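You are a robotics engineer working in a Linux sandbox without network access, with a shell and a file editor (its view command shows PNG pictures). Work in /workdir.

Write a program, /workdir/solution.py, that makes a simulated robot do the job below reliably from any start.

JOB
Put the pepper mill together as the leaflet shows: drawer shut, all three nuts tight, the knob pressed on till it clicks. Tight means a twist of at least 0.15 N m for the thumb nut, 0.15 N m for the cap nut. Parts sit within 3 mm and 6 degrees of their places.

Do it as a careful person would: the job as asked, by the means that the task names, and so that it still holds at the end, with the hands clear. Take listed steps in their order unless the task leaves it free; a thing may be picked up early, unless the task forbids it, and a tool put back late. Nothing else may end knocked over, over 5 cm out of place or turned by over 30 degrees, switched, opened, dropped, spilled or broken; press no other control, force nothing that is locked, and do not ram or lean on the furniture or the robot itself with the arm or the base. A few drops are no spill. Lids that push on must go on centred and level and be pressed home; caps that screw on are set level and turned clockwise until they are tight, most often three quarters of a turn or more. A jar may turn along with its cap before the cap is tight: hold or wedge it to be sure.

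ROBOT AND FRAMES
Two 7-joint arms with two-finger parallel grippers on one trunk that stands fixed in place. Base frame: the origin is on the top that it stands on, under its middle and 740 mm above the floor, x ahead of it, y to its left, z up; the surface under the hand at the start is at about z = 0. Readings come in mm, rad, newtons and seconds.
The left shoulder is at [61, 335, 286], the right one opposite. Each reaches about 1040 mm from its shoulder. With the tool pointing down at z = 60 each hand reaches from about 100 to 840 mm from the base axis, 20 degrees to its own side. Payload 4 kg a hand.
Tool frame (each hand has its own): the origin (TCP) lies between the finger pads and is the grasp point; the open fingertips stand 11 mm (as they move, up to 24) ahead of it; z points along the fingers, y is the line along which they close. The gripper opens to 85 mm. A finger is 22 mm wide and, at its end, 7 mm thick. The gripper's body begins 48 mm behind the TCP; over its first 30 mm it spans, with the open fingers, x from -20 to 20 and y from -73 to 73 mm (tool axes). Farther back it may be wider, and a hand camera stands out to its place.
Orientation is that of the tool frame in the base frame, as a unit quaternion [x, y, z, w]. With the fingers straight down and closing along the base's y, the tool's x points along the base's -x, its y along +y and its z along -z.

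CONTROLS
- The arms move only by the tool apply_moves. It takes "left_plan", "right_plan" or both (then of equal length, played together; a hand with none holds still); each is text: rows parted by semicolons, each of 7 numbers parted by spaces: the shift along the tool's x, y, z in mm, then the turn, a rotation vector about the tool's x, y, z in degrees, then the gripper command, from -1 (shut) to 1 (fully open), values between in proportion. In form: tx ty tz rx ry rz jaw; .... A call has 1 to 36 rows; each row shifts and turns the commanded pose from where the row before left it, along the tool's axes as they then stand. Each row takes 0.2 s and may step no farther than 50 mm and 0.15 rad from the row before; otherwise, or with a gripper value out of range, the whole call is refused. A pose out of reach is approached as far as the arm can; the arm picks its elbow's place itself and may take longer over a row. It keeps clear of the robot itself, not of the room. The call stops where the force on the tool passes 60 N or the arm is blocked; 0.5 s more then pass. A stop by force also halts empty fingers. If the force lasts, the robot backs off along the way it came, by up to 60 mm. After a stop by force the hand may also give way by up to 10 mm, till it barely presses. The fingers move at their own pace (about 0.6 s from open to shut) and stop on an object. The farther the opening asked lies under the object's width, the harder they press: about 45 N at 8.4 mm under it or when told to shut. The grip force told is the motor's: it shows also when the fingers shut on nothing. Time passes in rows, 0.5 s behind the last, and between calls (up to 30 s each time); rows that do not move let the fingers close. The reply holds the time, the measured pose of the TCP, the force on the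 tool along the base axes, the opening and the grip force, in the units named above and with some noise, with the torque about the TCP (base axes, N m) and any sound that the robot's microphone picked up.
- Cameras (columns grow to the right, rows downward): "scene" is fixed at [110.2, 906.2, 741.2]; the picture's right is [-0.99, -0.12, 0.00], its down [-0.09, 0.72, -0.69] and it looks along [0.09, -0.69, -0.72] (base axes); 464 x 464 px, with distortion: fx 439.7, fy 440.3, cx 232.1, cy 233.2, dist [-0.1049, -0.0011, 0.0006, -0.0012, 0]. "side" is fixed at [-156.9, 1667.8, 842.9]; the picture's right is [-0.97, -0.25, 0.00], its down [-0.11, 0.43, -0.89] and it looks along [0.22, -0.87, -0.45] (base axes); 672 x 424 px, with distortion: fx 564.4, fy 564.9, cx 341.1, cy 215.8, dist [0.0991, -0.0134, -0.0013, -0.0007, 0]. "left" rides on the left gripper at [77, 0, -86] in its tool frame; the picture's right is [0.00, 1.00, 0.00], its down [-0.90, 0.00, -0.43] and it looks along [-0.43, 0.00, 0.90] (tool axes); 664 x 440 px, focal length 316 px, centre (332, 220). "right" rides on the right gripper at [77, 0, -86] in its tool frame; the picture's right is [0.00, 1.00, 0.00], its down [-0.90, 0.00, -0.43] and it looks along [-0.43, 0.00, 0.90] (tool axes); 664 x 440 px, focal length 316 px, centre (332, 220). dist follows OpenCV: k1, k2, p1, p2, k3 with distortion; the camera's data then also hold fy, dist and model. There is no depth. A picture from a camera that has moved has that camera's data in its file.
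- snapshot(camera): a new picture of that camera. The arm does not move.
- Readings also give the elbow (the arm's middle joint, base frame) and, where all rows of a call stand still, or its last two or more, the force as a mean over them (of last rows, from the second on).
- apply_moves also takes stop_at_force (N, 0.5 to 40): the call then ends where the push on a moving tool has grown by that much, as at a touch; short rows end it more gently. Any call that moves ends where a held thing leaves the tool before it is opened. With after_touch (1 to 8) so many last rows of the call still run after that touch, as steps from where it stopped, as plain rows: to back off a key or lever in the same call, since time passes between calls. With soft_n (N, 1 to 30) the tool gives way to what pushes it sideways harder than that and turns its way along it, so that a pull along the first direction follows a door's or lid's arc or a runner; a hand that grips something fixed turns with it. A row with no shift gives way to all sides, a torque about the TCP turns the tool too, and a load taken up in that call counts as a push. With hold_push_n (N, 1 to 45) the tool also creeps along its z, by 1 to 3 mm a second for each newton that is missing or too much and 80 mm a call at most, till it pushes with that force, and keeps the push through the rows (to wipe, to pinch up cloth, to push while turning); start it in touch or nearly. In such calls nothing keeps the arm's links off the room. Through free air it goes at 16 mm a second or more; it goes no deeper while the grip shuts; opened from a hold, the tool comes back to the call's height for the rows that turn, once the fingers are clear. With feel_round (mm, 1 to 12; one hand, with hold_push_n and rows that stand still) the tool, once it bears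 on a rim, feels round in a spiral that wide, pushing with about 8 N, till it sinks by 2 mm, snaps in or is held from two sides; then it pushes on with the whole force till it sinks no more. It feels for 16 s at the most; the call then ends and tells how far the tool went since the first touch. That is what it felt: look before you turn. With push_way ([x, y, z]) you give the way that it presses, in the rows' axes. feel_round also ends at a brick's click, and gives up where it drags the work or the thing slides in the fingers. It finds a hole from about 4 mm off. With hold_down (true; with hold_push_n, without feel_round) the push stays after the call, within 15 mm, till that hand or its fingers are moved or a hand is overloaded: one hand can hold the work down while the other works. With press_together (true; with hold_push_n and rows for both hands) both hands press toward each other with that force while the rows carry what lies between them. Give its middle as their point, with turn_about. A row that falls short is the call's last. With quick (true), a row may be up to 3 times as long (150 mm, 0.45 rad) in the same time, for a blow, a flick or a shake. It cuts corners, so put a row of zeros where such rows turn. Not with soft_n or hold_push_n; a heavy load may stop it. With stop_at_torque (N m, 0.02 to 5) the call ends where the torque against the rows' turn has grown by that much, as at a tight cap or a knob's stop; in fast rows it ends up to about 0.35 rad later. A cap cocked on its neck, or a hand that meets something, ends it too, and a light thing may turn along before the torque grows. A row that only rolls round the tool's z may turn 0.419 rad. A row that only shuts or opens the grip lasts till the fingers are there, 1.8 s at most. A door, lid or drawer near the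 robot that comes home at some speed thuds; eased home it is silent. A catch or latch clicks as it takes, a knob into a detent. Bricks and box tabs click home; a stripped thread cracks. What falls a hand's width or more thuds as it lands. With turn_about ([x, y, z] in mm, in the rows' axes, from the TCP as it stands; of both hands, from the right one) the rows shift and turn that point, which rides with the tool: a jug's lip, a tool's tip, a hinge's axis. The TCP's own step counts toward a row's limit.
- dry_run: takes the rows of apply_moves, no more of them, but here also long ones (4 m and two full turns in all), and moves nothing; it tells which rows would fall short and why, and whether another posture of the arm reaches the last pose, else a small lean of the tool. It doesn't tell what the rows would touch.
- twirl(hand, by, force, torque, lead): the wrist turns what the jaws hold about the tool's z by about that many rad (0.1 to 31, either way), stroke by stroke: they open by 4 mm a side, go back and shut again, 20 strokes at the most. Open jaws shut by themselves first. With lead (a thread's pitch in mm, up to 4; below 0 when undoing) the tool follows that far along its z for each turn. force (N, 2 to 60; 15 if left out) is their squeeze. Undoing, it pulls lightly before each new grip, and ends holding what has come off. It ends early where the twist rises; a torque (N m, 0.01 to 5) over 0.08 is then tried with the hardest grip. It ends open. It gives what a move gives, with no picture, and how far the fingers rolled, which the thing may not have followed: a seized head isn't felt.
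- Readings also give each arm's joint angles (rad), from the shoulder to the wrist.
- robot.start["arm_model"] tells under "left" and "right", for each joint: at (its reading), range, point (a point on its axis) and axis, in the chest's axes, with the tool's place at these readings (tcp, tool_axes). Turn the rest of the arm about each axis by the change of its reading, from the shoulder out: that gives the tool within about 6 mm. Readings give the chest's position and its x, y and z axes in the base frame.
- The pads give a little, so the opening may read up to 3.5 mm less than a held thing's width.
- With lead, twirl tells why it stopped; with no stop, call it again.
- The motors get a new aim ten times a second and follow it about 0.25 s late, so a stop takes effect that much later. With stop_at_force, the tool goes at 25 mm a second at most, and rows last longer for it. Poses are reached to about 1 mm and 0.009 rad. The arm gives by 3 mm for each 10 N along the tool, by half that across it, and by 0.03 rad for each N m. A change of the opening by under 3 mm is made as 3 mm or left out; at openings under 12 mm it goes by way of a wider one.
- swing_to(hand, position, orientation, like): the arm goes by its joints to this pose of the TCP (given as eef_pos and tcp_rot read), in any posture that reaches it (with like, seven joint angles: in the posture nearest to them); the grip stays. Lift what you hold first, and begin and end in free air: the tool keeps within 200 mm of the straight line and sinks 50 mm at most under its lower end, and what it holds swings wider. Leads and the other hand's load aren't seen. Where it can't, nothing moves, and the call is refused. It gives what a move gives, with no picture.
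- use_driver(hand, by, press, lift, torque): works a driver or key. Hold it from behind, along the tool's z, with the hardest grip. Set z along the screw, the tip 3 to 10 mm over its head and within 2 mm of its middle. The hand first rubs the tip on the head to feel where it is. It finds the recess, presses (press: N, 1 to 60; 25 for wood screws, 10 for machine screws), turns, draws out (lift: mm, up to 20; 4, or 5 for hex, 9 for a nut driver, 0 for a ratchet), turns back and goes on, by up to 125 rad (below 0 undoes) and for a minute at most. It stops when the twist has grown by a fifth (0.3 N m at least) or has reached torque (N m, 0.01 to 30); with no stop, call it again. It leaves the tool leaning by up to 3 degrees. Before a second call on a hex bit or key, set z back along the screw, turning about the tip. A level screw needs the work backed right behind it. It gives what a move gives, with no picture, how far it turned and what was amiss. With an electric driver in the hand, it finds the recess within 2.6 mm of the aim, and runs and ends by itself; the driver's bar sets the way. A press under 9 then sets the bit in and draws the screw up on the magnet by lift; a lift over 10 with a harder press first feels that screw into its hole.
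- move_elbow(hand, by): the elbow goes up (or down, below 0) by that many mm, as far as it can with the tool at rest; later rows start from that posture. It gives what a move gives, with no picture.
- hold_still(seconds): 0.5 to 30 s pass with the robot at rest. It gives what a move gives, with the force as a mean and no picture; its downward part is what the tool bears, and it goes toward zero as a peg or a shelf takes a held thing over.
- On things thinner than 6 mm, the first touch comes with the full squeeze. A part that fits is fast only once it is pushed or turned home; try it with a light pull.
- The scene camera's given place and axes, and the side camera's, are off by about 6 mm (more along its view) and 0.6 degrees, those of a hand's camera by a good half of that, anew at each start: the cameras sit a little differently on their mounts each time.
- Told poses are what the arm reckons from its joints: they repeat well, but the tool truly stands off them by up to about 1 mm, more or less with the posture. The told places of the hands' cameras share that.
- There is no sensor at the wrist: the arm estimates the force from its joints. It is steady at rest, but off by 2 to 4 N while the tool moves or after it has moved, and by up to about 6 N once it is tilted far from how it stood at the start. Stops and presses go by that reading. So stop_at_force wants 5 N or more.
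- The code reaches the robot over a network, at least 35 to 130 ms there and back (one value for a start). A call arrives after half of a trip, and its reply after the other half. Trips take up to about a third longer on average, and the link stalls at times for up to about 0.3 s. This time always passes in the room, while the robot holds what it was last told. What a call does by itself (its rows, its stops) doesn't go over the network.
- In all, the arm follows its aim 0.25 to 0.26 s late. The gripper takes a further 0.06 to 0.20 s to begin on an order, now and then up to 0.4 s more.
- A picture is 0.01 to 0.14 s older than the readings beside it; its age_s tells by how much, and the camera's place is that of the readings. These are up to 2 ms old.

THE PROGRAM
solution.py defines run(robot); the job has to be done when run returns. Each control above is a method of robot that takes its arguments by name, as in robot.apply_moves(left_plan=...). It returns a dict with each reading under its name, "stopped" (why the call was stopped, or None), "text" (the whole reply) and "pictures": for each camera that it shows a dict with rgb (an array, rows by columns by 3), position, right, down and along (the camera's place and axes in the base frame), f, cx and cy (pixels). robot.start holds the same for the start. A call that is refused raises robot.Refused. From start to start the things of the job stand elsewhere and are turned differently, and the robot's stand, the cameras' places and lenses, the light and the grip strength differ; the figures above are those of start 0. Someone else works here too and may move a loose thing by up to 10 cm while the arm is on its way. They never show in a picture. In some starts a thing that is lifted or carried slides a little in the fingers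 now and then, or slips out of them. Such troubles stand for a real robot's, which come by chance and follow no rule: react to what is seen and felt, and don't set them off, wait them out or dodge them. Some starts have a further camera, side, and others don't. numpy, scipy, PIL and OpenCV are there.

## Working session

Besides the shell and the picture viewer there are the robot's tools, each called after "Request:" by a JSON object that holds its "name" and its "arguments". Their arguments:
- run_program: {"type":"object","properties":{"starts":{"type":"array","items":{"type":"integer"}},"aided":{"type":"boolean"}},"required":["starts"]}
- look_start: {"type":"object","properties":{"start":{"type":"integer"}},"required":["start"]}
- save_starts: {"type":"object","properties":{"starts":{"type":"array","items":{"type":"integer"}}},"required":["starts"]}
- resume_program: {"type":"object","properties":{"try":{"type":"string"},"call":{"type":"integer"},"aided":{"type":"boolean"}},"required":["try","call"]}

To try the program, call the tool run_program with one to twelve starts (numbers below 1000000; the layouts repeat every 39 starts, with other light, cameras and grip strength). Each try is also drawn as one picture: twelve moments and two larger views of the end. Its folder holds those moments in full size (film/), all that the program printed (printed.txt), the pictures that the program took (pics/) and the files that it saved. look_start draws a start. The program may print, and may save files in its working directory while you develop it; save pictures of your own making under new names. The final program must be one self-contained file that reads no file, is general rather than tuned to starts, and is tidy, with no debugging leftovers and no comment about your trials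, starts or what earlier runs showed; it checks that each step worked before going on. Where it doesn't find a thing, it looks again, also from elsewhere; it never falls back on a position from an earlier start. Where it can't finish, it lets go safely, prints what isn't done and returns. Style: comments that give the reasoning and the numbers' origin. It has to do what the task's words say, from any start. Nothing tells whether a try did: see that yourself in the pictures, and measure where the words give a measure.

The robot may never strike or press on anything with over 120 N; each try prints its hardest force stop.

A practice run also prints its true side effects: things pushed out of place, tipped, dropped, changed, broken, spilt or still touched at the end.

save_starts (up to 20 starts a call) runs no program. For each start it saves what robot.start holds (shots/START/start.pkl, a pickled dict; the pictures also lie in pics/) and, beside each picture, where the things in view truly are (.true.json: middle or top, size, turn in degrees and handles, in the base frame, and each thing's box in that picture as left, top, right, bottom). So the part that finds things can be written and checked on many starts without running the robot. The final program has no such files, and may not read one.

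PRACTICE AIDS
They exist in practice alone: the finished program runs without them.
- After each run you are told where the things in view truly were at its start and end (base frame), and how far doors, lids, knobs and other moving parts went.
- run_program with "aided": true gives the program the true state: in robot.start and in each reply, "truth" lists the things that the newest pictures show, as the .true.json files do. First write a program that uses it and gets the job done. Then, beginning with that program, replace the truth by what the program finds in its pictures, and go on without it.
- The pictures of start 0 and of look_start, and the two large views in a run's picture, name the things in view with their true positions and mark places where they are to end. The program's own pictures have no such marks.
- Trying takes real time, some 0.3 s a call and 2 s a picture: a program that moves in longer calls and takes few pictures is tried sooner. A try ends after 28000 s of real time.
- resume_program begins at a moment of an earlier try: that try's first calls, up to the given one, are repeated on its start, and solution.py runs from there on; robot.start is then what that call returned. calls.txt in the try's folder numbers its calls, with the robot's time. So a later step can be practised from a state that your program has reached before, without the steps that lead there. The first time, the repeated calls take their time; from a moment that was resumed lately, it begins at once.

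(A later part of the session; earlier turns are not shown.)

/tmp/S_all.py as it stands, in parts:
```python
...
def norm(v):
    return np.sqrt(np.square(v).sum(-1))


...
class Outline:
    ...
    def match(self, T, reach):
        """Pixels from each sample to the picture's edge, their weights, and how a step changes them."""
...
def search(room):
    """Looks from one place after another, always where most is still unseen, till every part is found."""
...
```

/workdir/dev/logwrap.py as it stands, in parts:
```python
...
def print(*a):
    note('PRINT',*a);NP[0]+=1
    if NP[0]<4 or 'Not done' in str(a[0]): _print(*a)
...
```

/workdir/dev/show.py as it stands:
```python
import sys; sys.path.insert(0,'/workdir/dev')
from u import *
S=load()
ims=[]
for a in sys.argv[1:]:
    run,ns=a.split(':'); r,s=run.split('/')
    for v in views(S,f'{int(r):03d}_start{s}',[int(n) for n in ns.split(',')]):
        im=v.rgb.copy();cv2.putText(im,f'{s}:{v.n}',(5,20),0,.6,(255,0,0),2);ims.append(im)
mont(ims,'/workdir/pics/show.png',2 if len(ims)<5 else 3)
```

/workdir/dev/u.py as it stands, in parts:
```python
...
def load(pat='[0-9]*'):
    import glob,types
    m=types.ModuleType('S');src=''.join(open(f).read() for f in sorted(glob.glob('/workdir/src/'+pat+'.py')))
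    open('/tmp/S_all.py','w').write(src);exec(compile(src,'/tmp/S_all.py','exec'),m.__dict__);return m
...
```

```bash
cd /workdir && awk '/===== thumb_nuts/{p=1} /===== stack spacer/{p=0} p' runs/015_start80/log.txt | sed -n '/twirl/,$p' | tail -95 | cut -c1-210
```

```text
   # twist 0.16
385 974s twirl l {'by': 5.5, 'force': 60, 'torque': 0.33, 'lead': 1.0}[192.8, -101.5, 139.1] yaw-153.5 tilt0.3 F[-0.3, 1.7, -0.2] Tz-0.10 w32.8 q3=-0.71 q7=0.97 !! fingers rolled: 5.498 | strokes: 3
386 975s apply l [192.2, -101.1, 167.9] yaw-153.5 tilt0.3 F[-0.6, 0.1, -0.7] Tz-0.06 w32.8 q3=-0.73 q7=1.00 
387 978s swing l [139.5, 71.8, 239.9] yaw-85.7 tilt0.3 F[0.8, -0.1, -0.5] Tz-0.11 w32.8 q3=-0.12 q7=0.23 
388 983s swing l [192.7, -101.8, 168.6] yaw1.9 tilt0.3 F[0.4, -0.7, 0.3] Tz-0.03 w32.8 q3=0.00 q7=-1.31 
389 984s apply l [192.8, -101.8, 168.8] yaw1.9 tilt0.3 F[0.3, -0.7, 0.3] Tz-0.03 w32.8 q3=0.00 q7=-1.31 
390 984s apply l [192.8, -101.8, 168.8] yaw1.9 tilt0.3 F[0.3, -0.7, 0.4] Tz-0.03 w32.8 q3=0.00 q7=-1.31 
391 snap left
   # case [0.96, 0.74] moved [-0.16, 0.04, -0.35] [-0.3, -0.1, -0.5] [-0.82, 0.35]
   # fitted thumb nut 2 0.95 [-0.03, -0.24, 0.24, 0.0, 0.0, -0.0] true off [0.5, -0.5, -0.1] 0
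392 987s apply l {'stop_at_force': 10}[192.8, -101.6, 137.7] yaw1.9 tilt0.3 F[-0.1, 0.0, 1.4] Tz0.19 w32.8 q3=0.00 q7=-1.31 
393 988s apply l [192.9, -101.7, 138.6] yaw1.9 tilt0.3 F[-0.7, -0.6, 1.7] Tz0.09 w22.0 q3=0.00 q7=-1.31 
394 989s apply l [193.1, -102.1, 138.6] yaw-19.8 tilt0.3 F[-0.5, -0.5, 1.9] Tz0.17 w21.6 q3=-0.10 q7=-0.99 
395 990s apply l [193.1, -102.0, 138.5] yaw-19.8 tilt0.4 F[-0.1, -0.5, 1.5] Tz-0.02 w33.6 q3=-0.10 q7=-0.99 
   # twist 0.19
396 1019s twirl l {'by': 5.5, 'force': 60, 'torque': 0.33, 'lead': 1.0}[191.0, -101.7, 138.9] yaw-153.5 tilt0.4 F[0.2, -0.6, 1.2] Tz-0.06 w32.8 q3=-0.70 q7=0.96 !! fingers rolled: 5.498 | strokes: 3
397 1020s apply l [193.1, -101.9, 169.0] yaw-153.5 tilt0.3 F[0.9, 0.8, 0.6] Tz-0.23 w32.8 q3=-0.73 q7=0.99 
398 1023s swing l [138.1, 71.5, 239.6] yaw-85.5 tilt0.3 F[0.2, -0.9, 1.8] Tz-0.13 w32.8 q3=-0.11 q7=0.22 
399 1028s swing l [192.6, -101.6, 168.4] yaw2.2 tilt0.3 F[-0.8, 0.7, 1.0] Tz0.06 w32.8 q3=0.01 q7=-1.30 
400 1029s apply l [192.6, -101.6, 168.5] yaw2.2 tilt0.3 F[-0.7, 0.7, 1.0] Tz0.07 w32.8 q3=0.01 q7=-1.30 
401 1030s apply l [192.6, -101.6, 168.5] yaw2.2 tilt0.3 F[-0.7, 0.7, 1.0] Tz0.07 w32.8 q3=0.01 q7=-1.30 
402 snap left
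   # case [0.96, 0.77] moved [-0.32, 0.14, -0.45] [0.3, -0.1, -0.5] [-0.81, 0.36]
   # fitted thumb nut 2 0.86 [0.01, -0.28, 0.38, 0.0, 0.0, -0.0] true off [-0.0, 0.2, -0.1] 0
403 1032s swing l [192.5, -101.0, 220.6] yaw2.2 tilt0.3 F[0.2, -0.6, -0.1] Tz-0.14 w32.8 q3=0.01 q7=-1.30 
404 1033s swing l [274.9, -60.8, 169.2] yaw13.9 tilt0.1 F[-0.9, -0.3, 1.9] Tz-0.02 w32.8 q3=0.00 q7=-1.31 
405 1034s apply l [274.8, -60.9, 169.2] yaw13.8 tilt0.1 F[-0.6, -0.1, 2.1] Tz0.01 w32.8 q3=0.00 q7=-1.31 
406 snap left
   # case [0.88, 0.76] moved [-0.44, 0.11, 0.06] [-0.1, -0.2, -0.5] [-0.88, 0.27]
   # fitted thumb nut 1 0.84 [0.23, -0.06, -0.03, -0.0, 0.0, 0.0] true off [0.7, 0.1, 0.4] 0
407 1036s apply l {'stop_at_force': 10}[274.0, -61.1, 138.5] yaw13.8 tilt0.1 F[0.4, 1.5, 3.2] Tz0.08 w32.8 q3=0.00 q7=-1.31 
408 1077s twirl l {'by': 8.5, 'force': 30, 'torque': 0.33, 'lead': 1.0}[274.4, -61.1, 139.1] yaw-113.0 tilt0.1 F[-1.6, 0.0, 0.8] Tz-0.02 w32.8 q3=-0.54 q7=0.57 !! fingers rolled: 8.5 | strokes: 4
409 1078s apply l [274.9, -61.4, 169.8] yaw-113.0 tilt0.1 F[1.1, -1.1, -1.3] Tz-0.17 w32.8 q3=-0.57 q7=0.59 
410 1082s swing l [189.7, 93.1, 240.4] yaw-22.4 tilt0.1 F[0.8, -1.2, 1.9] Tz-0.12 w32.8 q3=-0.12 q7=-0.68 
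411 1085s swing l [274.3, -60.8, 168.0] yaw13.7 tilt0.1 F[0.4, -0.3, 2.2] Tz0.10 w32.8 q3=-0.02 q7=-1.32 
412 1086s apply l [274.2, -60.7, 168.5] yaw13.7 tilt0.1 F[0.3, -0.3, 2.4] Tz0.09 w32.8 q3=-0.02 q7=-1.32 
413 1087s apply l [274.2, -60.7, 168.5] yaw13.7 tilt0.1 F[0.4, -0.3, 2.3] Tz0.09 w32.8 q3=-0.02 q7=-1.32 
414 snap left
   # case [0.92, 0.87] moved [0.43, -0.12, -0.11] [0.3, -0.1, -0.5] [-0.92, 0.27]
   # fitted thumb nut 1 0.87 [0.36, 0.04, 0.34, -0.0, 0.0, 0.0] true off [0.2, 0.1, 0.1] 0
415 1089s apply l {'stop_at_force': 10}[275.1, -60.9, 137.8] yaw13.7 tilt0.2 F[0.9, -0.9, 1.0] Tz0.13 w32.8 q3=-0.02 q7=-1.32 
416 1090s apply l [275.1, -61.0, 137.9] yaw13.7 tilt0.2 F[1.2, -1.2, 1.4] Tz0.12 w21.6 q3=-0.02 q7=-1.32 
417 1091s apply l [275.2, -61.2, 137.9] yaw-7.8 tilt0.3 F[-0.3, 0.6, 2.3] Tz0.15 w21.6 q3=-0.11 q7=-1.00 
418 1093s apply l [275.2, -61.2, 137.8] yaw-8.4 tilt0.3 F[-0.2, 1.3, 2.1] Tz0.08 w33.6 q3=-0.12 q7=-0.99 
   # twist 0.07
419 1120s twirl l {'by': 5.5, 'force': 60, 'torque': 0.33, 'lead': 1.0}[274.6, -61.1, 138.7] yaw-142.2 tilt0.3 F[0.6, 0.6, 1.6] Tz-0.03 w32.8 q3=-0.70 q7=0.97 !! fingers rolled: 5.498 | strokes: 3
420 1121s apply l [274.5, -60.8, 168.3] yaw-142.2 tilt0.3 F[-0.2, -1.5, 1.2] Tz-0.11 w32.8 q3=-0.73 q7=1.00 
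421 1124s swing l [189.4, 93.5, 239.7] yaw-74.4 tilt0.2 F[0.9, -1.1, 1.1] Tz-0.08 w32.8 q3=-0.13 q7=0.23 
422 1129s swing l [274.2, -61.2, 168.1] yaw13.6 tilt0.3 F[0.2, 1.8, 1.2] Tz-0.03 w32.8 q3=0.02 q7=-1.30 
423 1130s apply l [275.1, -61.0, 168.3] yaw13.6 tilt0.2 F[0.4, 1.3, 1.2] Tz-0.06 w32.8 q3=0.02 q7=-1.29 
424 1131s apply l [275.1, -61.0, 168.3] yaw13.6 tilt0.2 F[0.5, 1.2, 1.1] Tz-0.06 w32.8 q3=0.02 q7=-1.29 
425 snap left
   # case [0.89, 0.81] moved [0.05, 0.46, -0.19] [-0.9, 0.3, -0.5] [-0.95, 0.24]
   # fitted thumb nut 1 0.9 [0.18, 0.08, 0.15, 0.0, 0.0, -0.0] true off [0.3, -0.2, 0.1] 0
426 1133s apply l {'stop_at_force': 10}[274.9, -61.0, 137.8] yaw13.6 tilt0.2 F[-0.8, 1.0, 3.1] Tz0.04 w32.8 q3=0.02 q7=-1.29 
427 1134s apply l [274.9, -60.6, 137.9] yaw13.7 tilt0.5 F[-0.8, 1.5, 3.2] Tz0.04 w21.6 q3=0.02 q7=-1.30 
428 1136s apply l [274.7, -60.5, 137.9] yaw-8.0 tilt0.3 F[-0.1, 0.1, 1.1] Tz-0.05 w21.6 q3=-0.08 q7=-0.98 
429 1137s apply l [274.7, -60.6, 137.8] yaw-8.0 tilt0.3 F[0.1, -0.3, 1.2] Tz-0.07 w34.0 q3=-0.08 q7=-0.98 
   # twist 0.02
430 1162s twirl l {'by': 5.5, 'force': 60, 'torque': 0.33, 'lead': 1.0}[275.8, -60.6, 139.1] yaw-142.2 tilt0.3 F[-2.0, 0.3, 0.8] Tz-0.02 w32.8 q3=-0.69 q7=0.98 !! fingers rolled: 5.498 | strokes: 3
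431 1162s apply l [274.8, -61.2, 168.2] yaw-142.2 tilt0.3 F[-0.5, 0.5, 1.1] Tz-0.10 w32.8 q3=-0.72 q7=1.02 
432 1166s swing l [190.2, 93.5, 240.1] yaw-74.9 tilt0.2 F[0.2, 0.7, 1.2] Tz-0.08 w32.8 q3=-0.11 q7=0.25 
433 1171s swing l [274.4, -60.6, 167.9] yaw13.8 tilt0.4 F[0.2, 1.5, 1.8] Tz0.14 w32.8 q3=0.02 q7=-1.29 
434 1172s apply l [274.5, -60.6, 168.4] yaw13.7 tilt0.2 F[0.1, 1.4, 1.6] Tz0.13 w32.8 q3=0.02 q7=-1.29 
435 1172s apply l [274.5, -60.6, 168.3] yaw13.7 tilt0.2 F[0.1, 1.3, 1.7] Tz0.13 w32.8 q3=0.02 q7=-1.29 
436 snap left
   # case [0.88, 0.84] moved [0.23, 0.06, 0.06] [-0.7, 0.4, -0.5] [-0.91, 0.18]
   # fitted thumb nut 1 0.85 [0.17, 0.06, 0.02, 0.0, 0.0, 0.0] true off [0.1, -0.4, 0.1] 0
437 1175s apply l {'stop_at_force': 10}[275.0, -60.7, 137.9] yaw13.7 tilt0.3 F[1.7, 1.5, 1.9] Tz0.05 w32.8 q3=0.02 q7=-1.29 
438 1176s apply l [275.1, -60.5, 137.9] yaw13.8 tilt0.2 F[1.5, 1.6, 1.9] Tz-0.08 w22.0 q3=0.02 q7=-1.29 
439 1177s apply l [274.9, -60.6, 137.9] yaw-8.3 tilt0.1 F[-0.6, -0.2, 0.6] Tz0.03 w22.0 q3=-0.08 q7=-0.97 
440 1178s apply l [274.9, -60.6, 137.8] yaw-8.3 tilt0.1 F[-0.3, -0.3, 0.7] Tz-0.01 w34.0 q3=-0.08 q7=-0.97 
   # twist 0.04
441 1202s twirl l {'by': 5.5, 'force': 60, 'torque': 0.33, 'lead': 1.0}[275.1, -60.3, 138.3] yaw-142.0 tilt0.3 F[0.7, -0.5, 2.1] Tz0.01 w32.8 q3=-0.68 q7=0.98 !! fingers rolled: 5.498 | strokes: 3
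442 1202s apply l [274.3, -60.3, 168.5] yaw-142.0 tilt0.2 F[-0.2, -0.7, 1.2] Tz-0.14 w32.8 q3=-0.71 q7=1.01 
443 1206s swing l [189.6, 92.8, 239.8] yaw-74.7 tilt0.1 F[0.9, 0.8, 0.5] Tz-0.06 w32.8 q3=-0.11 q7=0.24 
444 1211s swing l [275.0, -60.3, 167.9] yaw13.8 tilt0.3 F[-1.2, 1.0, 2.0] Tz0.07 w32.8 q3=0.00 q7=-1.30 
445 1211s apply l [275.1, -60.3, 168.2] yaw13.8 tilt0.3 F[-1.2, 1.0, 2.0] Tz0.06 w32.8 q3=0.00 q7=-1.30 
446 1212s apply l [275.1, -60.3, 168.2] yaw13.8 tilt0.3 F[-1.3, 1.1, 2.0] Tz0.06 w32.8 q3=0.00 q7=-1.30 
447 snap left
   # case [0.88, 0.93] moved [0.01, -0.19, 0.07] [-0.6, -0.7, -0.5] [-0.87, 0.28]
   # fitted thumb nut 1 0.94 [0.26, 0.08, -0.03, 0.0, 0.0, 0.0] true off [0.1, 0.7, 0.1] 0
448 1215s apply l {'stop_at_force': 10}[275.0, -60.5, 138.4] yaw13.8 tilt0.3 F[0.7, 1.3, 3.3] Tz0.05 w32.8 q3=0.00 q7=-1.30 
449 1216s apply l [274.6, -60.6, 138.3] yaw13.8 tilt0.3 F[0.1, 1.1, 2.4] Tz-0.03 w22.0 q3=0.01 q7=-1.31 
450 1217s apply l [275.0, -60.6, 138.3] yaw-7.9 tilt0.3 F[-0.7, 0.0, 1.5] Tz0.13 w22.0 q3=-0.10 q7=-0.99 
451 1218s apply l [275.0, -60.4, 138.3] yaw-7.9 tilt0.4 F[-0.7, 0.7, 1.4] Tz0.06 w34.0 q3=-0.10 q7=-0.98 
   # twist 0.07
452 1242s twirl l {'by': 5.5, 'force': 60, 'torque': 0.33, 'lead': 1.0}[275.4, -60.2, 138.8] yaw-142.1 tilt0.0 F[-1.2, 2.0, 1.1] Tz-0.04 w34.0 q3=-0.69 q7=0.98 !! fingers rolled: 5.498 | strokes: 3
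453 1243s apply l [275.0, -60.7, 168.4] yaw-142.1 tilt0.1 F[-0.2, -0.9, 0.4] Tz-0.07 w34.0 q3=-0.72 q7=1.01 
454 1246s swing l [189.6, 93.9, 240.1] yaw-74.6 tilt0.2 F[1.6, -0.7, 0.2] Tz0.03 w34.0 q3=-0.13 q7=0.24 
455 1251s swing l [275.0, -60.6, 168.5] yaw13.7 tilt0.2 F[-0.3, 2.0, -0.9] Tz-0.03 w34.0 q3=0.00 q7=-1.30 
456 1252s apply l [274.9, -60.6, 168.4] yaw13.6 tilt0.2 F[-0.3, 2.0, -0.8] Tz-0.02 w34.0 q3=0.00 q7=-1.30 
457 snap left
   # case [0.88, 0.77] moved [0.19, 0.22, -0.14] [-0.5, -0.4, -0.5] [-0.87, 0.15]
   # fitted thumb nut 1 0.92 [0.14, 0.09, -0.07, 0.0, 0.0, -0.0] true off [-0.0, 0.5, 0.1] 0
```

```bash
cd /workdir && cat > dev/ny.py <<'E'
import glob,re,sys,pickle,numpy as np
for d in sorted(glob.glob('/workdir/runs/%s_start%s'%(sys.argv[1],sys.argv[2] if len(sys.argv)>2 else '*'))):
    out=[];n=None
    for l in open(d+'/log.txt'):
        if '=====' in l and ('thumb' in l or 'cap' in l): out.append('\n   ||')
        m=re.match(r'(\d+) snap',l)
        if m: n=int(m[1])
        m=re.match(r"\d+ \d+s twirl (.) \{'by': ([\d.]+), 'force': (\d+).*?\}\[\S+ \S+ ([\d.]+)\].*?!! (.*)",l)
        if m:
            r=re.search(r'rolled\D*([\d.]+)',m[5]);out.append('%s%s%s'%('H' if m[3]=='60' else '',r and '%.1f'%float(r[1].rstrip('.')),'T' if 'torque asked' in m[5] else 'X' if 'too hard' in m[5] else ''))
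        if 'twist ' in l and '#' in l: out.append('<%s>'%l.split()[-1])
        m=re.match(r' +# fitted (thumb nut \d|cap nut)',l)
        if m:
            P=pickle.load(open(d+'/v/%04d.pkl'%n,'rb'));T=P['parts'][m[1]][0]
            c=[t for t in P['truth'] if t['name']==m[1].rstrip(' 12')];t=min(c,key=lambda t:np.linalg.norm(np.array(t['centre'])-T[:3,3]))
            ref=[t for t in P['truth'] if t['name']==('crank' if 'cap' in m[1] else 'mill case')]
            out.append('[%s:%.0f z%.1f]'%(m[1][-1],(t['yaw']-ref[0]['yaw'])%360 if ref else -1,t['centre'][2]))
    print(d[14:].replace('_start','/'),*out)
E
python3 dev/ny.py 015 '[78]*'; python3 -c "
import pickle;P=pickle.load(open('/workdir/runs/015_start80/v/0457.pkl','rb'))
for t in P['truth'][:12]: print(t)" | cut -c1-400 | head -5
```

```text
015/70 
   || [1:260 z123.0] [1:260 z123.0] 17.6 [1:329 z120.0] 15.6 [1:156 z118.0] <0.0> [1:134 z118.0] <-0.12> [2:31 z123.0] [2:31 z123.0] 17.8 [2:92 z120.0] 17.8 [2:153 z117.0] <-0.02> 3.0T [2:307 z117.0] <0.2> 0.2T [2:304 z117.0] <0.23> [1:114 z118.0] 5.1T [1:269 z117.0] <0.26> 
   || [t:164 z154.0] [t:164 z154.0] 17.8 [t:233 z151.0] 17.8 [t:299 z148.0] <0.02> 3.0T [t:86 z147.0] <0.2> 0.3T [t:64 z148.0] <0.12> 0.2T [t:64 z148.0] <0.23>
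015/77 
   || [1:214 z123.0] [1:214 z123.0] 17.3 [1:304 z120.0] 15.9 [1:111 z118.0] <-0.01> [1:89 z118.0] <0.14> [2:248 z123.0] [2:248 z123.0] 17.6 [2:317 z120.0] 17.6 [2:28 z117.0] <-0.01> 4.8X [2:176 z117.0] <0.12> 1.6 [2:174 z117.0] <0.25> [1:67 z118.0] 8.5 [1:236 z117.0] <0.09> H5.5 [1:230 z117.0] <0.08> H5.5 [1:225 z117.0] <0.03> H5.5 [1:222 z117.0] <0.19> H5.5 [1:220 z117.0] 
   || [t:147 z153.0] [t:147 z153.0] 17.5 [t:239 z151.0] 17.5 [t:324 z148.0] <0.0> 6.1X [t:45 z148.0] <0.13> H5.5 [t:45 z148.0] <0.12> H5.5 [t:45 z148.0] <0.14> H5.5 [t:44 z148.0] <-0.03> H5.5 [t:44 z148.0]
015/79 
   || [1:93 z123.0] [1:93 z123.0] 17.5 [1:175 z120.0] 15.7 [1:353 z118.0] <0.0> [2:243 z123.0] [2:243 z123.0] 17.8 [2:303 z120.0] 17.8 [2:6 z117.0] <0.01> 6.1 [2:158 z117.0] <0.04> H5.5 [2:153 z117.0] <0.14> H5.5 [2:148 z117.0] <0.03> H5.5 [2:145 z117.0] <0.12> H5.5 [2:142 z117.0] [1:328 z118.0] 8.5 [1:143 z117.0] <0.07> H5.5 [1:137 z117.0] <0.13> H5.5 [1:131 z117.0] <0.15> H5.5 [1:126 z117.0] <0.08> H5.5 [1:123 z117.0] 
   || [t:56 z154.0] [t:56 z154.0] 17.5 [t:138 z151.0] 17.5 [t:219 z148.0] <0.01> 6.8 [t:315 z148.0] <0.14> H5.5 [t:314 z148.0] <0.1> H5.5 [t:314 z148.0] <0.13> H5.5 [t:314 z148.0] <0.17> H5.5 [t:314 z148.0]
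015/80 
   || [1:308 z123.0] [1:308 z123.0] 17.6 [1:23 z120.0] 15.6 [1:209 z118.0] <-0.01> [2:312 z123.0] [2:312 z123.0] 17.6 [2:24 z120.0] 17.6 [2:100 z117.0] <0.0> 6.4 [2:228 z117.0] <0.09> H5.5 [2:223 z117.0] <0.13> H5.5 [2:220 z117.0] <0.16> H5.5 [2:217 z117.0] <0.19> H5.5 [2:215 z117.0] [1:187 z118.0] 8.5 [1:25 z117.0] <0.07> H5.5 [1:19 z117.0] <0.02> H5.5 [1:15 z117.0] <0.04> H5.5 [1:12 z117.0] <0.07> H5.5 [1:8 z117.0] 
   || [t:287 z153.0] [t:287 z153.0] 17.5 [t:18 z151.0] 17.5 [t:104 z148.0] <-0.01> 6.8 [t:193 z148.0] <0.09> H5.5 [t:180 z148.0] <0.13> H5.5 [t:180 z148.0] <0.07> H5.5 [t:180 z147.0] <0.18> H5.5 [t:180 z148.0]
015/81 
   || [1:170 z123.0] [1:170 z123.0] 17.5 [1:252 z120.0] 15.7 [1:70 z118.0] <-0.04> [2:35 z123.0] [2:35 z123.0] 17.5 [2:113 z120.0] 17.5 [2:194 z117.0] <0.02> 5.1X [2:313 z117.0] <0.15> 1.7 [2:311 z117.0] <0.17> H5.5 [2:306 z117.0] <0.12> H5.5 [2:303 z117.0] <0.13> H5.5 [2:300 z117.0] <0.05> H5.5 [2:298 z117.0] [1:48 z118.0] 8.5 [1:238 z117.0] <0.11> H5.5 [1:231 z117.0] <0.19> H5.5 [1:227 z117.0] <0.18> H5.5 [1:224 z117.0] <0.12> H5.5 [1:220 z117.0] 
   || [t:284 z154.0] [t:284 z154.0] 18.0 [t:346 z151.0] 18.0 [t:41 z148.0] <0.0> 2.5X [t:199 z148.0] <0.24>
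015/85 
   || [1:347 z123.0] [1:347 z123.0] 18.0 [1:42 z120.0] 15.2 [1:251 z118.0] <-0.01> [2:206 z123.0] [2:206 z123.0] 18.0 [2:255 z120.0] 17.8 [2:317 z117.0] <0.06> 5.9 [2:124 z117.0] <0.18> H5.5 [2:120 z117.0] <0.18> H5.5 [2:116 z117.0] <0.22> [1:229 z118.0] 8.5 [1:11 z117.0] <0.28> 
   || [t:71 z154.0] [t:71 z154.0] 18.0 [t:130 z151.0] 18.0 [t:187 z148.0] <0.0> 4.4X [t:334 z148.0] <0.24>
{'name': 'mill case', 'centre': [234.0, -80.0, 61.0], 'size': [124.0, 124.0, 121.0], 'yaw': 26.0, 'tilt': 0, 'foot_top_z': [0.0, 121.0]}
{'name': 'mill drawer', 'centre': [243.0, -100.0, 30.0], 'size': [98.0, 124.0, 40.0], 'yaw': 26.0, 'tilt': 0, 'foot_top_z': [10.0, 50.0]}
{'name': 'ring burr', 'centre': [234.0, -80.0, 69.0], 'size': [40.0, 40.0, 22.0], 'yaw': -130.0, 'tilt': 0, 'foot_top_z': [58.0, 80.0]}
{'name': 'burr shaft', 'centre': [233.0, -80.0, 102.0], 'size': [27.0, 27.0, 91.0], 'yaw': 44.0, 'tilt': 0, 'foot_top_z': [56.0, 147.0]}
{'name': 'hopper', 'centre': [235.0, -80.0, 85.0], 'size': [72.0, 72.0, 30.0], 'yaw': -25.0, 'tilt': 0, 'foot_top_z': [70.0, 100.0]}
```

```bash
cd /workdir && grep -n -A200 'DROP ring burr' runs/015_start49/log.txt | grep -E '#' | head -40 | cut -c1-150; grep -E 'PRINT|SETTLE' runs/015_start49/log.txt | tail -22 | cut -c1-150; python3 dev/show.py 015/66:8,117,160,164 015/49:317
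```

```text
370:   # DROP ring burr
373-   # PRINT topple: the ring burr has slipped out of the right hand
383-   # spot ring burr
392-   # SETTLE ring burr 0.43 lean 90 [2.9, -3.5, -0.1] 90
393-   # PRINT topple: how the ring burr lies is not to be made out
397-   # spot ring burr
401-   # SETTLE ring burr 0.64 lean 90 [3.0, -2.6, -0.1] 90
405-   # loose hopper [0.89] [-1.0, 0.3, 0.2] 0
409-   # loose hopper [0.98] [-1.0, 0.3, 0.2] 0
417-   # load hopper True 0.91 0.91 [-0.34, -0.13, -0.2] [0.12, -0.14, -0.0] before [-0.4, 0.3, -0.1] 0 after [-0.2, 0.6, 0.1]
424-   # loose hopper [0.95] [-0.2, 1.2, 0.0] 0
428-   # loose hopper [0.97] [0.3, 0.6, 0.0] 0
432-   # spot ring burr*
433-   # loose hopper [0.95] [0.1, 0.8, 0.0] 0
441-   # load hopper True 0.89 0.9 [-0.15, -0.03, -0.38] [0.29, -0.17, 0.02] before [0.0, -0.1, -0.4] 0 after [0.2, -0.0, -0.0]
448-   # loose hopper [0.93] [-0.1, 0.7, 0.0] 0
452-   # spot ring burr*
453-   # loose hopper [0.95] [-0.2, 0.7, 0.0] 0
457-   # loose hopper [0.97] [0.0, 0.6, 0.0] 0
465-   # load hopper True 0.98 0.98 [-0.43, -0.2, -0.25] [0.01, -0.13, -0.01] before [-0.2, 0.0, 0.3] 0 after [0.2, 0.3, 0.6]
472-   # spot ring burr*
473-   # loose hopper [0.92] [-0.1, 0.7, 0.0] 0
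481-   # loose thumb nut 2 [0.8] [-0.4, 0.3, -0.0] 0
485-   # loose thumb nut 2 [0.98] [0.3, 0.0, -0.0] 0
493-   # load thumb nut 2 True 0.98 1.0 [-0.37, 0.34, 0.05] [-0.02, -0.02, 0.0] before [0.1, -0.0, -0.1] 1 after [0.5, -0.4, -0.1]
500-   # loose thumb nut 2 [1.0] [0.1, 0.4, 0.0] 0
501-   # PRINT topple: still lying
507-   # loose hopper [0.86] [0.3, 0.1, 0.0] 0
511-   # loose hopper [0.76] [0.4, -0.5, 0.0] 0
519-   # load hopper True 0.76 0.69 [-0.12, 0.29, -0.1] [0.45, 0.33, 0.18] before [-0.0, -1.1, -0.1] 0 after [0.3, -1.3, 0.0]
526-   # loose hopper [0.77] [0.0, -0.9, 0.0] 0
533-   # loose hopper [0.93] [-0.4, -0.0, 0.0] 0
537-   # spot ring burr*
538-   # loose hopper [0.91] [-0.6, 0.3, 0.0] 0
546-   # load hopper True 0.93 0.92 [-0.26, -0.09, -0.08] [0.12, 0.02, 0.0] before [-1.0, 0.3, -0.2] 0 after [-1.2, 0.4, -0.1]
553-   # loose hopper [0.95] [-1.0, 0.3, 0.0] 0
557-   # loose hopper [0.91] [-0.3, 0.4, 0.0] 0
561-   # loose hopper [0.96] [-1.0, 0.7, 0.0] 0
569-   # load hopper True 0.97 0.96 [-0.24, -0.07, -0.11] [0.08, 0.16, 0.02] before [-1.3, 0.0, -0.2] 0 after [-1.6, 0.2, -0.1]
   # PRINT topple: the knob has slipped out of the left hand
   # SETTLE knob 0.87 lean 90 [0.6, 0.1, -0.1] 90
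   # SETTLE knob 0.96 lean 0 [0.4, -0.4, -0.1] 0
   # PRINT topple: the hopper has slipped out of the left hand
   # SETTLE hopper 0.85 lean 0 [-1.5, -0.5, 0.2] 0
   # PRINT topple: the crank has slipped out of the left hand
   # SETTLE crank 0.85 lean 90 [0.0, -0.5, -0.4] 90
   # PRINT topple: the crank or a neighbour of it has been moved
   # PRINT topple: the crank has slipped out of the left hand
   # SETTLE crank 0.87 lean 90 [0.7, -0.4, 0.0] 90
   # PRINT topple: the crank is not where it was
   # SETTLE crank 0.97 lean 0 [0.2, -0.1, 0.2] 0
   # PRINT topple: the thumb nut 2 has slipped out of the right hand
   # SETTLE thumb nut 2 0.99 lean 0 [0.1, 0.1, 0.0] 0
   # PRINT topple: the ring burr has slipped out of the right hand
   # SETTLE ring burr 0.43 lean 90 [2.9, -3.5, -0.1] 90
   # PRINT topple: how the ring burr lies is not to be made out
   # SETTLE ring burr 0.64 lean 90 [3.0, -2.6, -0.1] 90
   # PRINT topple: still lying
   # PRINT topple: still lying
   # PRINT topple: still lying
   # PRINT 5 tries at topple have failed
```

View /workdir/pics/show.png

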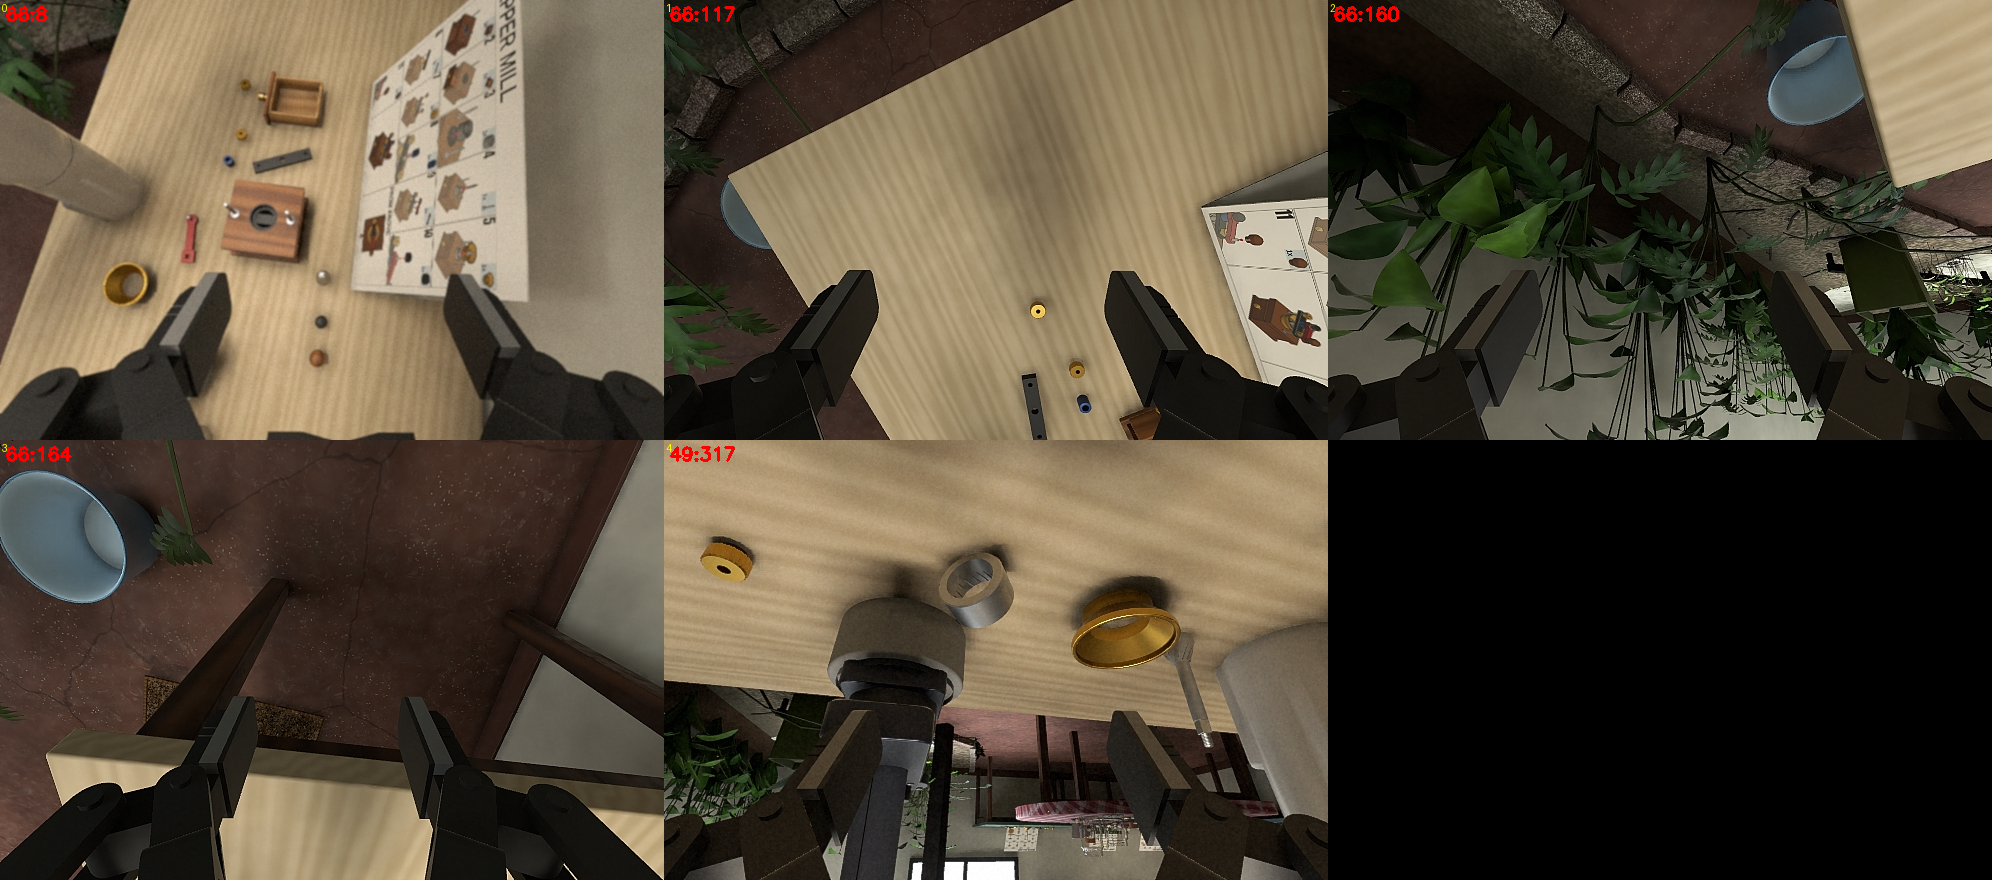

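```bash
cd /workdir && awk '/^344 /{p=1} /^433 /{p=0} p' runs/015_start77/log.txt | grep -E '#|stop_at' | cut -c1-170; echo; awk '/^560 /{p=1} /^580 /{p=0} p' runs/015_start77/log.txt | cut -c1-150 | uniq -c
```

```text
   # SETTLE thumb nut 2 0.88 lean 90 [-0.2, -0.1, -0.1] 90
   # loose thumb nut 2 [0.88] [-0.7, -0.4, -0.1] 90
   # loose thumb nut 2 [0.88] [-0.5, -0.1, -0.1] 90
353 727s apply r {'stop_at_force': 10}[375.2, 80.6, 32.2] yaw75.5 tilt0.2 F[0.7, -1.4, -0.3] Tz-0.09 w39.6 q3=-0.01 q7=0.39 
   # load thumb nut 2 True 0.86 0.87 [-0.38, -0.04, -0.05] [-0.07, 0.06, 0.0] before [-0.2, 0.1, 0.4] 90 after [-0.3, -0.3, 0.5]
360 736s apply r {'stop_at_force': 6}[349.7, 80.2, 33.6] yaw89.9 tilt0.2 F[-2.3, -0.8, 2.8] Tz-0.17 w23.1 q3=-0.02 q7=0.59 !! stopped in row 9 (right hand): the force on 
   # loose thumb nut 2 [0.87] [-0.0, -0.6, -0.2] 90
   # SETTLE thumb nut 2 0.9 lean 90 [0.0, -0.2, -0.2] 90
   # loose thumb nut 2 [0.97] [0.1, 0.3, -0.2] 90
   # loose thumb nut 2 [0.97] [0.0, 0.2, -0.2] 90
382 769s apply l {'stop_at_force': 10}[353.0, 75.0, 29.5] yaw-15.7 tilt0.3 F[0.6, -1.5, 0.8] Tz-0.02 w30.0 q3=-0.02 q7=-0.47 
   # load thumb nut 2 True 0.97 0.97 [0.22, -0.26, -0.05] [0.05, -0.04, 0.0] before [0.0, -0.1, -0.1] 90 after [0.4, 0.0, -0.1]
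389 778s apply l {'stop_at_force': 6}[299.8, 75.1, 30.0] yaw-30.0 tilt0.3 F[-1.9, -1.4, 0.7] Tz-0.01 w14.1 q3=-0.01 q7=-0.30 !! stopped in row 9 (left hand): the force on
   # loose thumb nut 2 [0.98] [0.2, 0.8, -0.2] 90
   # SETTLE thumb nut 2 0.88 lean 90 [0.3, 0.3, -0.1] 90
   # loose thumb nut 2 [1.0] [0.7, 0.4, -0.1] 90
   # loose thumb nut 2 [1.0] [0.9, 0.5, -0.1] 90
410 812s apply l {'stop_at_force': 10}[286.1, 63.6, 26.3] yaw-120.0 tilt30.0 F[0.0, 0.6, 0.0] Tz0.04 w38.4 q3=0.02 q7=0.45 
   # load thumb nut 2 True 0.97 0.98 [-0.09, -0.38, 0.01] [-0.02, -0.01, 0.01] before [-0.3, -0.3, -1.2] 0 after [0.1, -0.2, -1.3]
419 835s apply l {'stop_at_force': 6}[299.7, 116.1, 24.0] yaw-90.3 tilt59.9 F[-1.4, 1.3, 2.1] Tz0.18 w21.6 q3=-0.04 q7=-2.61 
   # loose thumb nut 2 [1.0] [-0.2, 0.6, 0.0] 0
   # SETTLE thumb nut 2 0.99 lean 0 [-0.3, 0.4, 0.0] 0

      1 560 1392s apply l [351.2, -119.7, 168.1] yaw18.1 tilt0.3 F[-0.2, -0.3, 2.5] Tz0.05 w33.9 q3=0.02 q7=-1.29 
      1 561 snap left
      1    # case [0.94, 0.9] moved [0.26, 0.26, 0.19] [0.9, 0.2, -0.5] [-0.8, 0.59]
      1    # fitted thumb nut 1 0.95 [-0.14, 0.0, 0.69, 0.0, -0.0, 0.0] true off [-0.8, -0.2, 0.0] 0
      1    # ===== stack spacer
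      1 562 1394s apply r [249.9, -330.3, 559.7] yaw-80.1 tilt20.0 F[-1.4, 1.6, -0.1] Tz-0.19 w34.8 q3=-0.01 q7=-1.35 
      1 563 1395s swing l [350.7, -120.1, 220.4] yaw18.1 tilt0.2 F[0.0, 0.0, 0.4] Tz0.11 w33.9 q3=0.03 q7=-1.29 
      1 564 1398s swing l [460.2, 289.3, 444.0] yaw40.7 tilt9.9 F[0.2, -0.6, 2.2] Tz0.12 w33.9 q3=0.07 q7=-0.79 
      1 565 1402s swing l [194.0, 463.9, 560.1] yaw63.6 tilt20.0 F[0.0, 1.4, 1.3] Tz-0.05 w33.9 q3=0.01 q7=-0.30 
      1 566 1404s swing r [431.0, -25.5, 405.9] yaw-25.5 tilt10.1 F[-0.7, 1.7, -1.5] Tz-0.17 w34.8 q3=-0.02 q7=-1.12 
      1 567 1407s swing r [165.7, 284.3, 67.1] yaw30.1 tilt0.2 F[-1.1, 0.2, -1.4] Tz-0.11 w34.8 q3=0.00 q7=-0.87 
      1 568 1408s apply r [166.1, 284.2, 67.5] yaw30.0 tilt0.2 F[-0.9, 0.2, -1.6] Tz-0.13 w34.8 q3=0.00 q7=-0.87 
      1 569 snap right
      1    # loose spacer [0.97] [-0.9, 0.4, -0.5] 0
      1    # PRINT stack: the spacer or a neighbour of it has been moved
      5    # REFUSED swing_to it found no way there; nothing moved
      1    # PRINT stack: no clear way for the right hand
      5    # REFUSED swing_to it found no way there; nothing moved
      1    # PRINT stack: no clear way for the right hand
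      5    # REFUSED swing_to it found no way there; nothing moved
      1    # PRINT stack: no clear way for the right hand
      5    # REFUSED swing_to it found no way there; nothing moved
      1    # PRINT stack: no clear way for the right hand
      1 570 1414s swing r [165.3, 283.0, 127.6] yaw14.9 tilt0.2 F[-1.5, -1.5, -1.7] Tz-0.10 w34.8 q3=0.00 q7=-1.13 
      1 571 1414s apply r [165.3, 283.1, 127.4] yaw15.1 tilt0.2 F[-1.5, -1.5, -1.7] Tz-0.10 w34.8 q3=0.00 q7=-1.13 
      1 572 snap right
      1    # loose spacer [0.97] [-0.4, 0.7, -0.5] 0
      1 573 1417s apply r [165.3, 283.0, 66.8] yaw15.1 tilt0.2 F[-1.4, -1.6, 0.0] Tz-0.12 w34.8 q3=0.00 q7=-1.13 
      1 574 1418s apply r [165.4, 283.2, 67.4] yaw15.1 tilt0.2 F[-1.4, -1.5, 0.2] Tz-0.13 w34.8 q3=0.00 q7=-1.13 
      1 575 snap right
      1    # loose spacer [0.96] [-0.5, 0.4, -0.5] 0
      1 576 1419s apply r [165.3, 283.2, 62.1] yaw15.1 tilt0.2 F[-1.8, -0.5, 1.3] Tz-0.21 w34.8 q3=0.00 q7=-1.13 
      1 577 1421s apply r {'stop_at_force': 10}[165.3, 283.4, 27.5] yaw15.1 tilt0.2 F[-1.0, -0.3, 0.6] Tz-0.17 w34.8 q3=0.00 q7=-1.13 
      1 578 1422s apply r [165.3, 283.3, 27.4] yaw15.1 tilt0.2 F[-1.0, -0.3, 0.7] Tz-0.17 w17.7 q3=0.00 q7=-1.13 
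      1 579 1423s apply r [165.3, 282.6, 67.0] yaw15.1 tilt0.2 F[-2.9, -0.5, -1.2] Tz-0.28 w17.7 q3=0.00 q7=-1.13 
```

```bash
cd /workdir && awk '/^745 /{p=1} /^790 /{p=0} p' runs/015_start70/log.txt | cut -c1-150 | uniq -c
```

```text
      1 745 1657s apply l [211.2, -30.0, 153.2] yaw-3.9 tilt0.3 F[0.7, -0.1, -0.6] Tz0.21 w21.9 q3=0.22 q7=-0.99 
      1 746 1658s apply l [211.3, -29.9, 153.2] yaw-3.9 tilt0.3 F[0.8, 0.0, -0.5] Tz0.21 w39.6 q3=0.22 q7=-0.99 
      1 747 1659s apply l [210.5, -30.8, 203.9] yaw-3.9 tilt0.4 F[0.7, 0.0, -0.2] Tz-0.03 w39.6 q3=0.23 q7=-1.02 
      1 748 1664s swing l [257.8, 17.1, 212.8] yaw-67.4 tilt13.3 F[0.2, -0.3, -1.2] Tz-0.06 w39.6 q3=0.05 q7=0.27 
      1 749 1665s apply l [257.7, 17.1, 212.8] yaw-67.4 tilt13.3 F[0.2, -0.2, -1.1] Tz-0.06 w59.7 q3=0.05 q7=0.27 
      1 750 1666s apply l [257.7, 17.1, 212.8] yaw-67.4 tilt13.3 F[0.1, -0.2, -0.9] Tz-0.06 w59.7 q3=0.05 q7=0.27 
      1 751 snap left
      1    # case [0.88] moved [0.29, -0.48, -0.1] [-0.5, 0.1, -0.5] [-0.0, -1.8]
      1    # crank 0.8 -0.16 0 1
      1    # tip [68.7, 0.01, 149.0] off [-0.6, 0.2, 0.0]
      1 752 1671s apply l [257.7, 17.1, 212.8] yaw-67.4 tilt13.3 F[0.2, -0.2, -1.1] Tz-0.06 w40.8 q3=0.05 q7=0.27 
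      1 753 1687s swing l [160.2, 14.9, 217.1] yaw-82.1 tilt10.7 F[1.8, -1.2, -1.0] Tz0.06 w40.8 q3=-0.09 q7=0.32 
      1    # REFUSED swing_to it found no way there; nothing moved
      1    # PRINT fit_knob: no clear way for the left hand
      1 754 1688s swing l [258.7, 17.0, 213.1] yaw-67.3 tilt13.1 F[-1.0, -0.5, 0.2] Tz-0.01 w40.8 q3=0.02 q7=0.27 
      1 755 1690s apply l [258.5, 17.0, 213.0] yaw-67.3 tilt13.0 F[-1.2, -0.3, 0.4] Tz0.01 w59.7 q3=0.02 q7=0.26 
      1 756 1690s apply l [258.5, 17.0, 213.1] yaw-67.3 tilt13.0 F[-1.0, -0.4, 0.3] Tz0.00 w59.7 q3=0.02 q7=0.26 
      1 757 snap left
      1    # case [0.85] moved [0.09, 0.56, 0.18] [-0.3, 0.6, -0.5] [-0.0, -1.8]
      1    # crank 0.76 0.13 0 1
      1    # tip [69.1, -0.04, 149.0] off [-0.2, -0.2, 0.0]
      1 758 1696s apply l [258.5, 17.0, 213.0] yaw-67.3 tilt13.0 F[-1.3, -0.3, 0.4] Tz0.01 w40.8 q3=0.02 q7=0.26 
      1 759 1715s swing l [69.5, 70.8, 165.9] yaw-111.5 tilt14.0 F[0.5, -1.4, 0.9] Tz0.00 w40.8 q3=-0.00 q7=0.65 
      1 760 1719s swing l [-29.7, -245.9, 249.5] yaw151.6 tilt9.6 F[0.0, 0.1, 0.3] Tz0.16 w40.8 q3=-0.01 q7=1.80 
      1    # REFUSED swing_to it found no way there; nothing moved
      1    # PRINT fit_knob: no clear way for the left hand
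      1 761 1721s swing l [-59.0, -236.0, 257.7] yaw147.6 tilt9.8 F[0.6, -0.7, -0.5] Tz-0.08 w40.8 q3=-0.05 q7=1.82 
      1 762 1723s swing l [90.5, 33.6, 397.4] yaw-160.0 tilt8.9 F[0.8, -0.6, 0.8] Tz0.01 w40.8 q3=0.00 q7=1.44 
      1 763 1726s swing l [-3.8, 251.4, 350.6] yaw-111.7 tilt19.3 F[1.3, -2.2, -0.1] Tz-0.14 w40.8 q3=0.00 q7=1.01 
      1 764 1729s swing l [195.1, 196.1, 560.2] yaw-92.1 tilt20.1 F[0.9, 0.0, -0.7] Tz0.10 w40.8 q3=0.00 q7=0.81 
      1 765 1732s swing r [357.2, -346.6, 309.6] yaw-46.8 tilt6.5 F[-1.1, -1.3, 0.1] Tz0.12 w46.4 q3=-0.04 q7=-0.69 
      1 766 1736s swing r [254.6, -83.6, 212.4] yaw63.2 tilt12.9 F[-1.2, 0.0, 0.0] Tz-0.12 w46.4 q3=-0.31 q7=0.34 
      1 767 1737s apply r [254.7, -83.7, 212.4] yaw63.2 tilt12.9 F[-1.2, 0.0, 0.0] Tz-0.11 w60.4 q3=-0.31 q7=0.34 
      1 768 1738s apply r [254.7, -83.6, 212.4] yaw63.2 tilt12.9 F[-1.2, 0.0, 0.0] Tz-0.11 w60.4 q3=-0.31 q7=0.34 
      1 769 snap right
      1    # case [0.89] moved [0.32, 0.02, -0.19] [-0.0, 0.6, -0.5] [-0.0, -1.8]
      1    # crank 0.7 -0.09 0 1
      1    # tip [68.7, -0.11, 149.0] off [-0.6, -0.0, 0.0]
      1 770 1743s apply r [255.1, -82.9, 212.8] yaw63.2 tilt12.9 F[-1.7, 0.1, -0.2] Tz-0.14 w42.3 q3=-0.31 q7=0.33 
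      1 771 1751s swing r [206.7, -193.5, 169.1] yaw63.3 tilt4.5 F[-0.5, 0.3, 0.2] Tz0.10 w42.3 q3=-0.28 q7=0.36 
      1 772 1754s swing r [117.7, -166.7, 159.1] yaw105.8 tilt6.8 F[-0.3, -0.1, 0.1] Tz-0.12 w42.3 q3=-0.24 q7=0.33 
      1 773 1756s swing r [49.6, -171.7, 155.9] yaw147.6 tilt15.4 F[0.2, 1.5, 1.7] Tz0.00 w42.3 q3=-0.60 q7=0.27 
      1 774 1760s swing r [-101.6, -279.7, 118.8] yaw145.7 tilt30.1 F[0.8, 2.0, 1.5] Tz-0.23 w42.3 q3=-0.07 q7=-0.11 
      1 775 1761s apply r [-101.6, -279.6, 118.9] yaw145.7 tilt30.1 F[0.8, 2.0, 1.5] Tz-0.21 w42.3 q3=-0.07 q7=-0.11 
      1 776 snap right
      1    # loose knob [0.38] [-0.3, 0.1, -0.0] 0
      1 777 1763s apply r [-78.0, -296.4, 66.5] yaw145.9 tilt30.1 F[0.2, 0.5, 1.9] Tz-0.07 w42.3 q3=-0.09 q7=-0.12 
      1 778 1763s apply r [-78.1, -296.5, 66.7] yaw145.7 tilt30.1 F[0.3, 0.6, 1.8] Tz-0.04 w42.3 q3=-0.09 q7=-0.12 
      1 779 snap right
      1    # loose knob [0.33] [-0.7, 0.2, -0.0] 0
      1 780 1765s apply r [-76.5, -298.3, 62.6] yaw145.7 tilt30.1 F[-0.2, 0.8, 2.0] Tz-0.12 w42.3 q3=-0.09 q7=-0.12 
      1 781 1767s apply r {'stop_at_force': 10}[-61.6, -308.1, 32.5] yaw145.9 tilt30.1 F[-0.4, 1.1, 2.5] Tz0.00 w42.3 q3=-0.10 q7=-0.12 
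      1 782 1768s apply r [-61.8, -308.1, 32.6] yaw145.8 tilt30.1 F[-0.6, 1.0, 2.9] Tz-0.07 w25.2 q3=-0.10 q7=-0.12 
      1 783 1770s apply r [-78.3, -296.7, 67.3] yaw145.7 tilt30.1 F[1.2, 0.6, 1.1] Tz-0.14 w25.2 q3=-0.06 q7=-0.10 
      1 784 1796s swing r [-300.2, -258.1, 320.1] yaw112.2 tilt22.8 F[0.4, -1.6, 0.3] Tz-0.05 w25.2 q3=-0.12 q7=-0.65 
      1    # REFUSED swing_to it found no way there; nothing moved
      1 785 1808s swing r [-244.5, -303.5, 396.2] yaw120.0 tilt32.5 F[0.0, -2.5, -0.5] Tz-0.15 w25.2 q3=-0.17 q7=-0.60 
      1 786 1812s swing r [15.1, -166.0, 491.8] yaw58.2 tilt20.0 F[-1.2, -0.7, -0.8] Tz0.05 w25.2 q3=-0.01 q7=-0.52 
      1 787 1816s swing r [160.2, -223.5, 79.4] yaw6.7 tilt33.2 F[0.1, -3.0, -0.6] Tz-0.11 w25.2 q3=-0.01 q7=-0.07 
      1 788 1816s swing r [185.9, -225.4, 67.1] yaw0.2 tilt30.1 F[0.0, -2.1, 0.2] Tz-0.09 w25.2 q3=-0.00 q7=-0.11 
      1 789 1817s apply r [185.6, -225.4, 67.3] yaw0.3 tilt30.1 F[0.1, -2.1, 0.1] Tz-0.09 w25.2 q3=-0.00 q7=-0.11 
```

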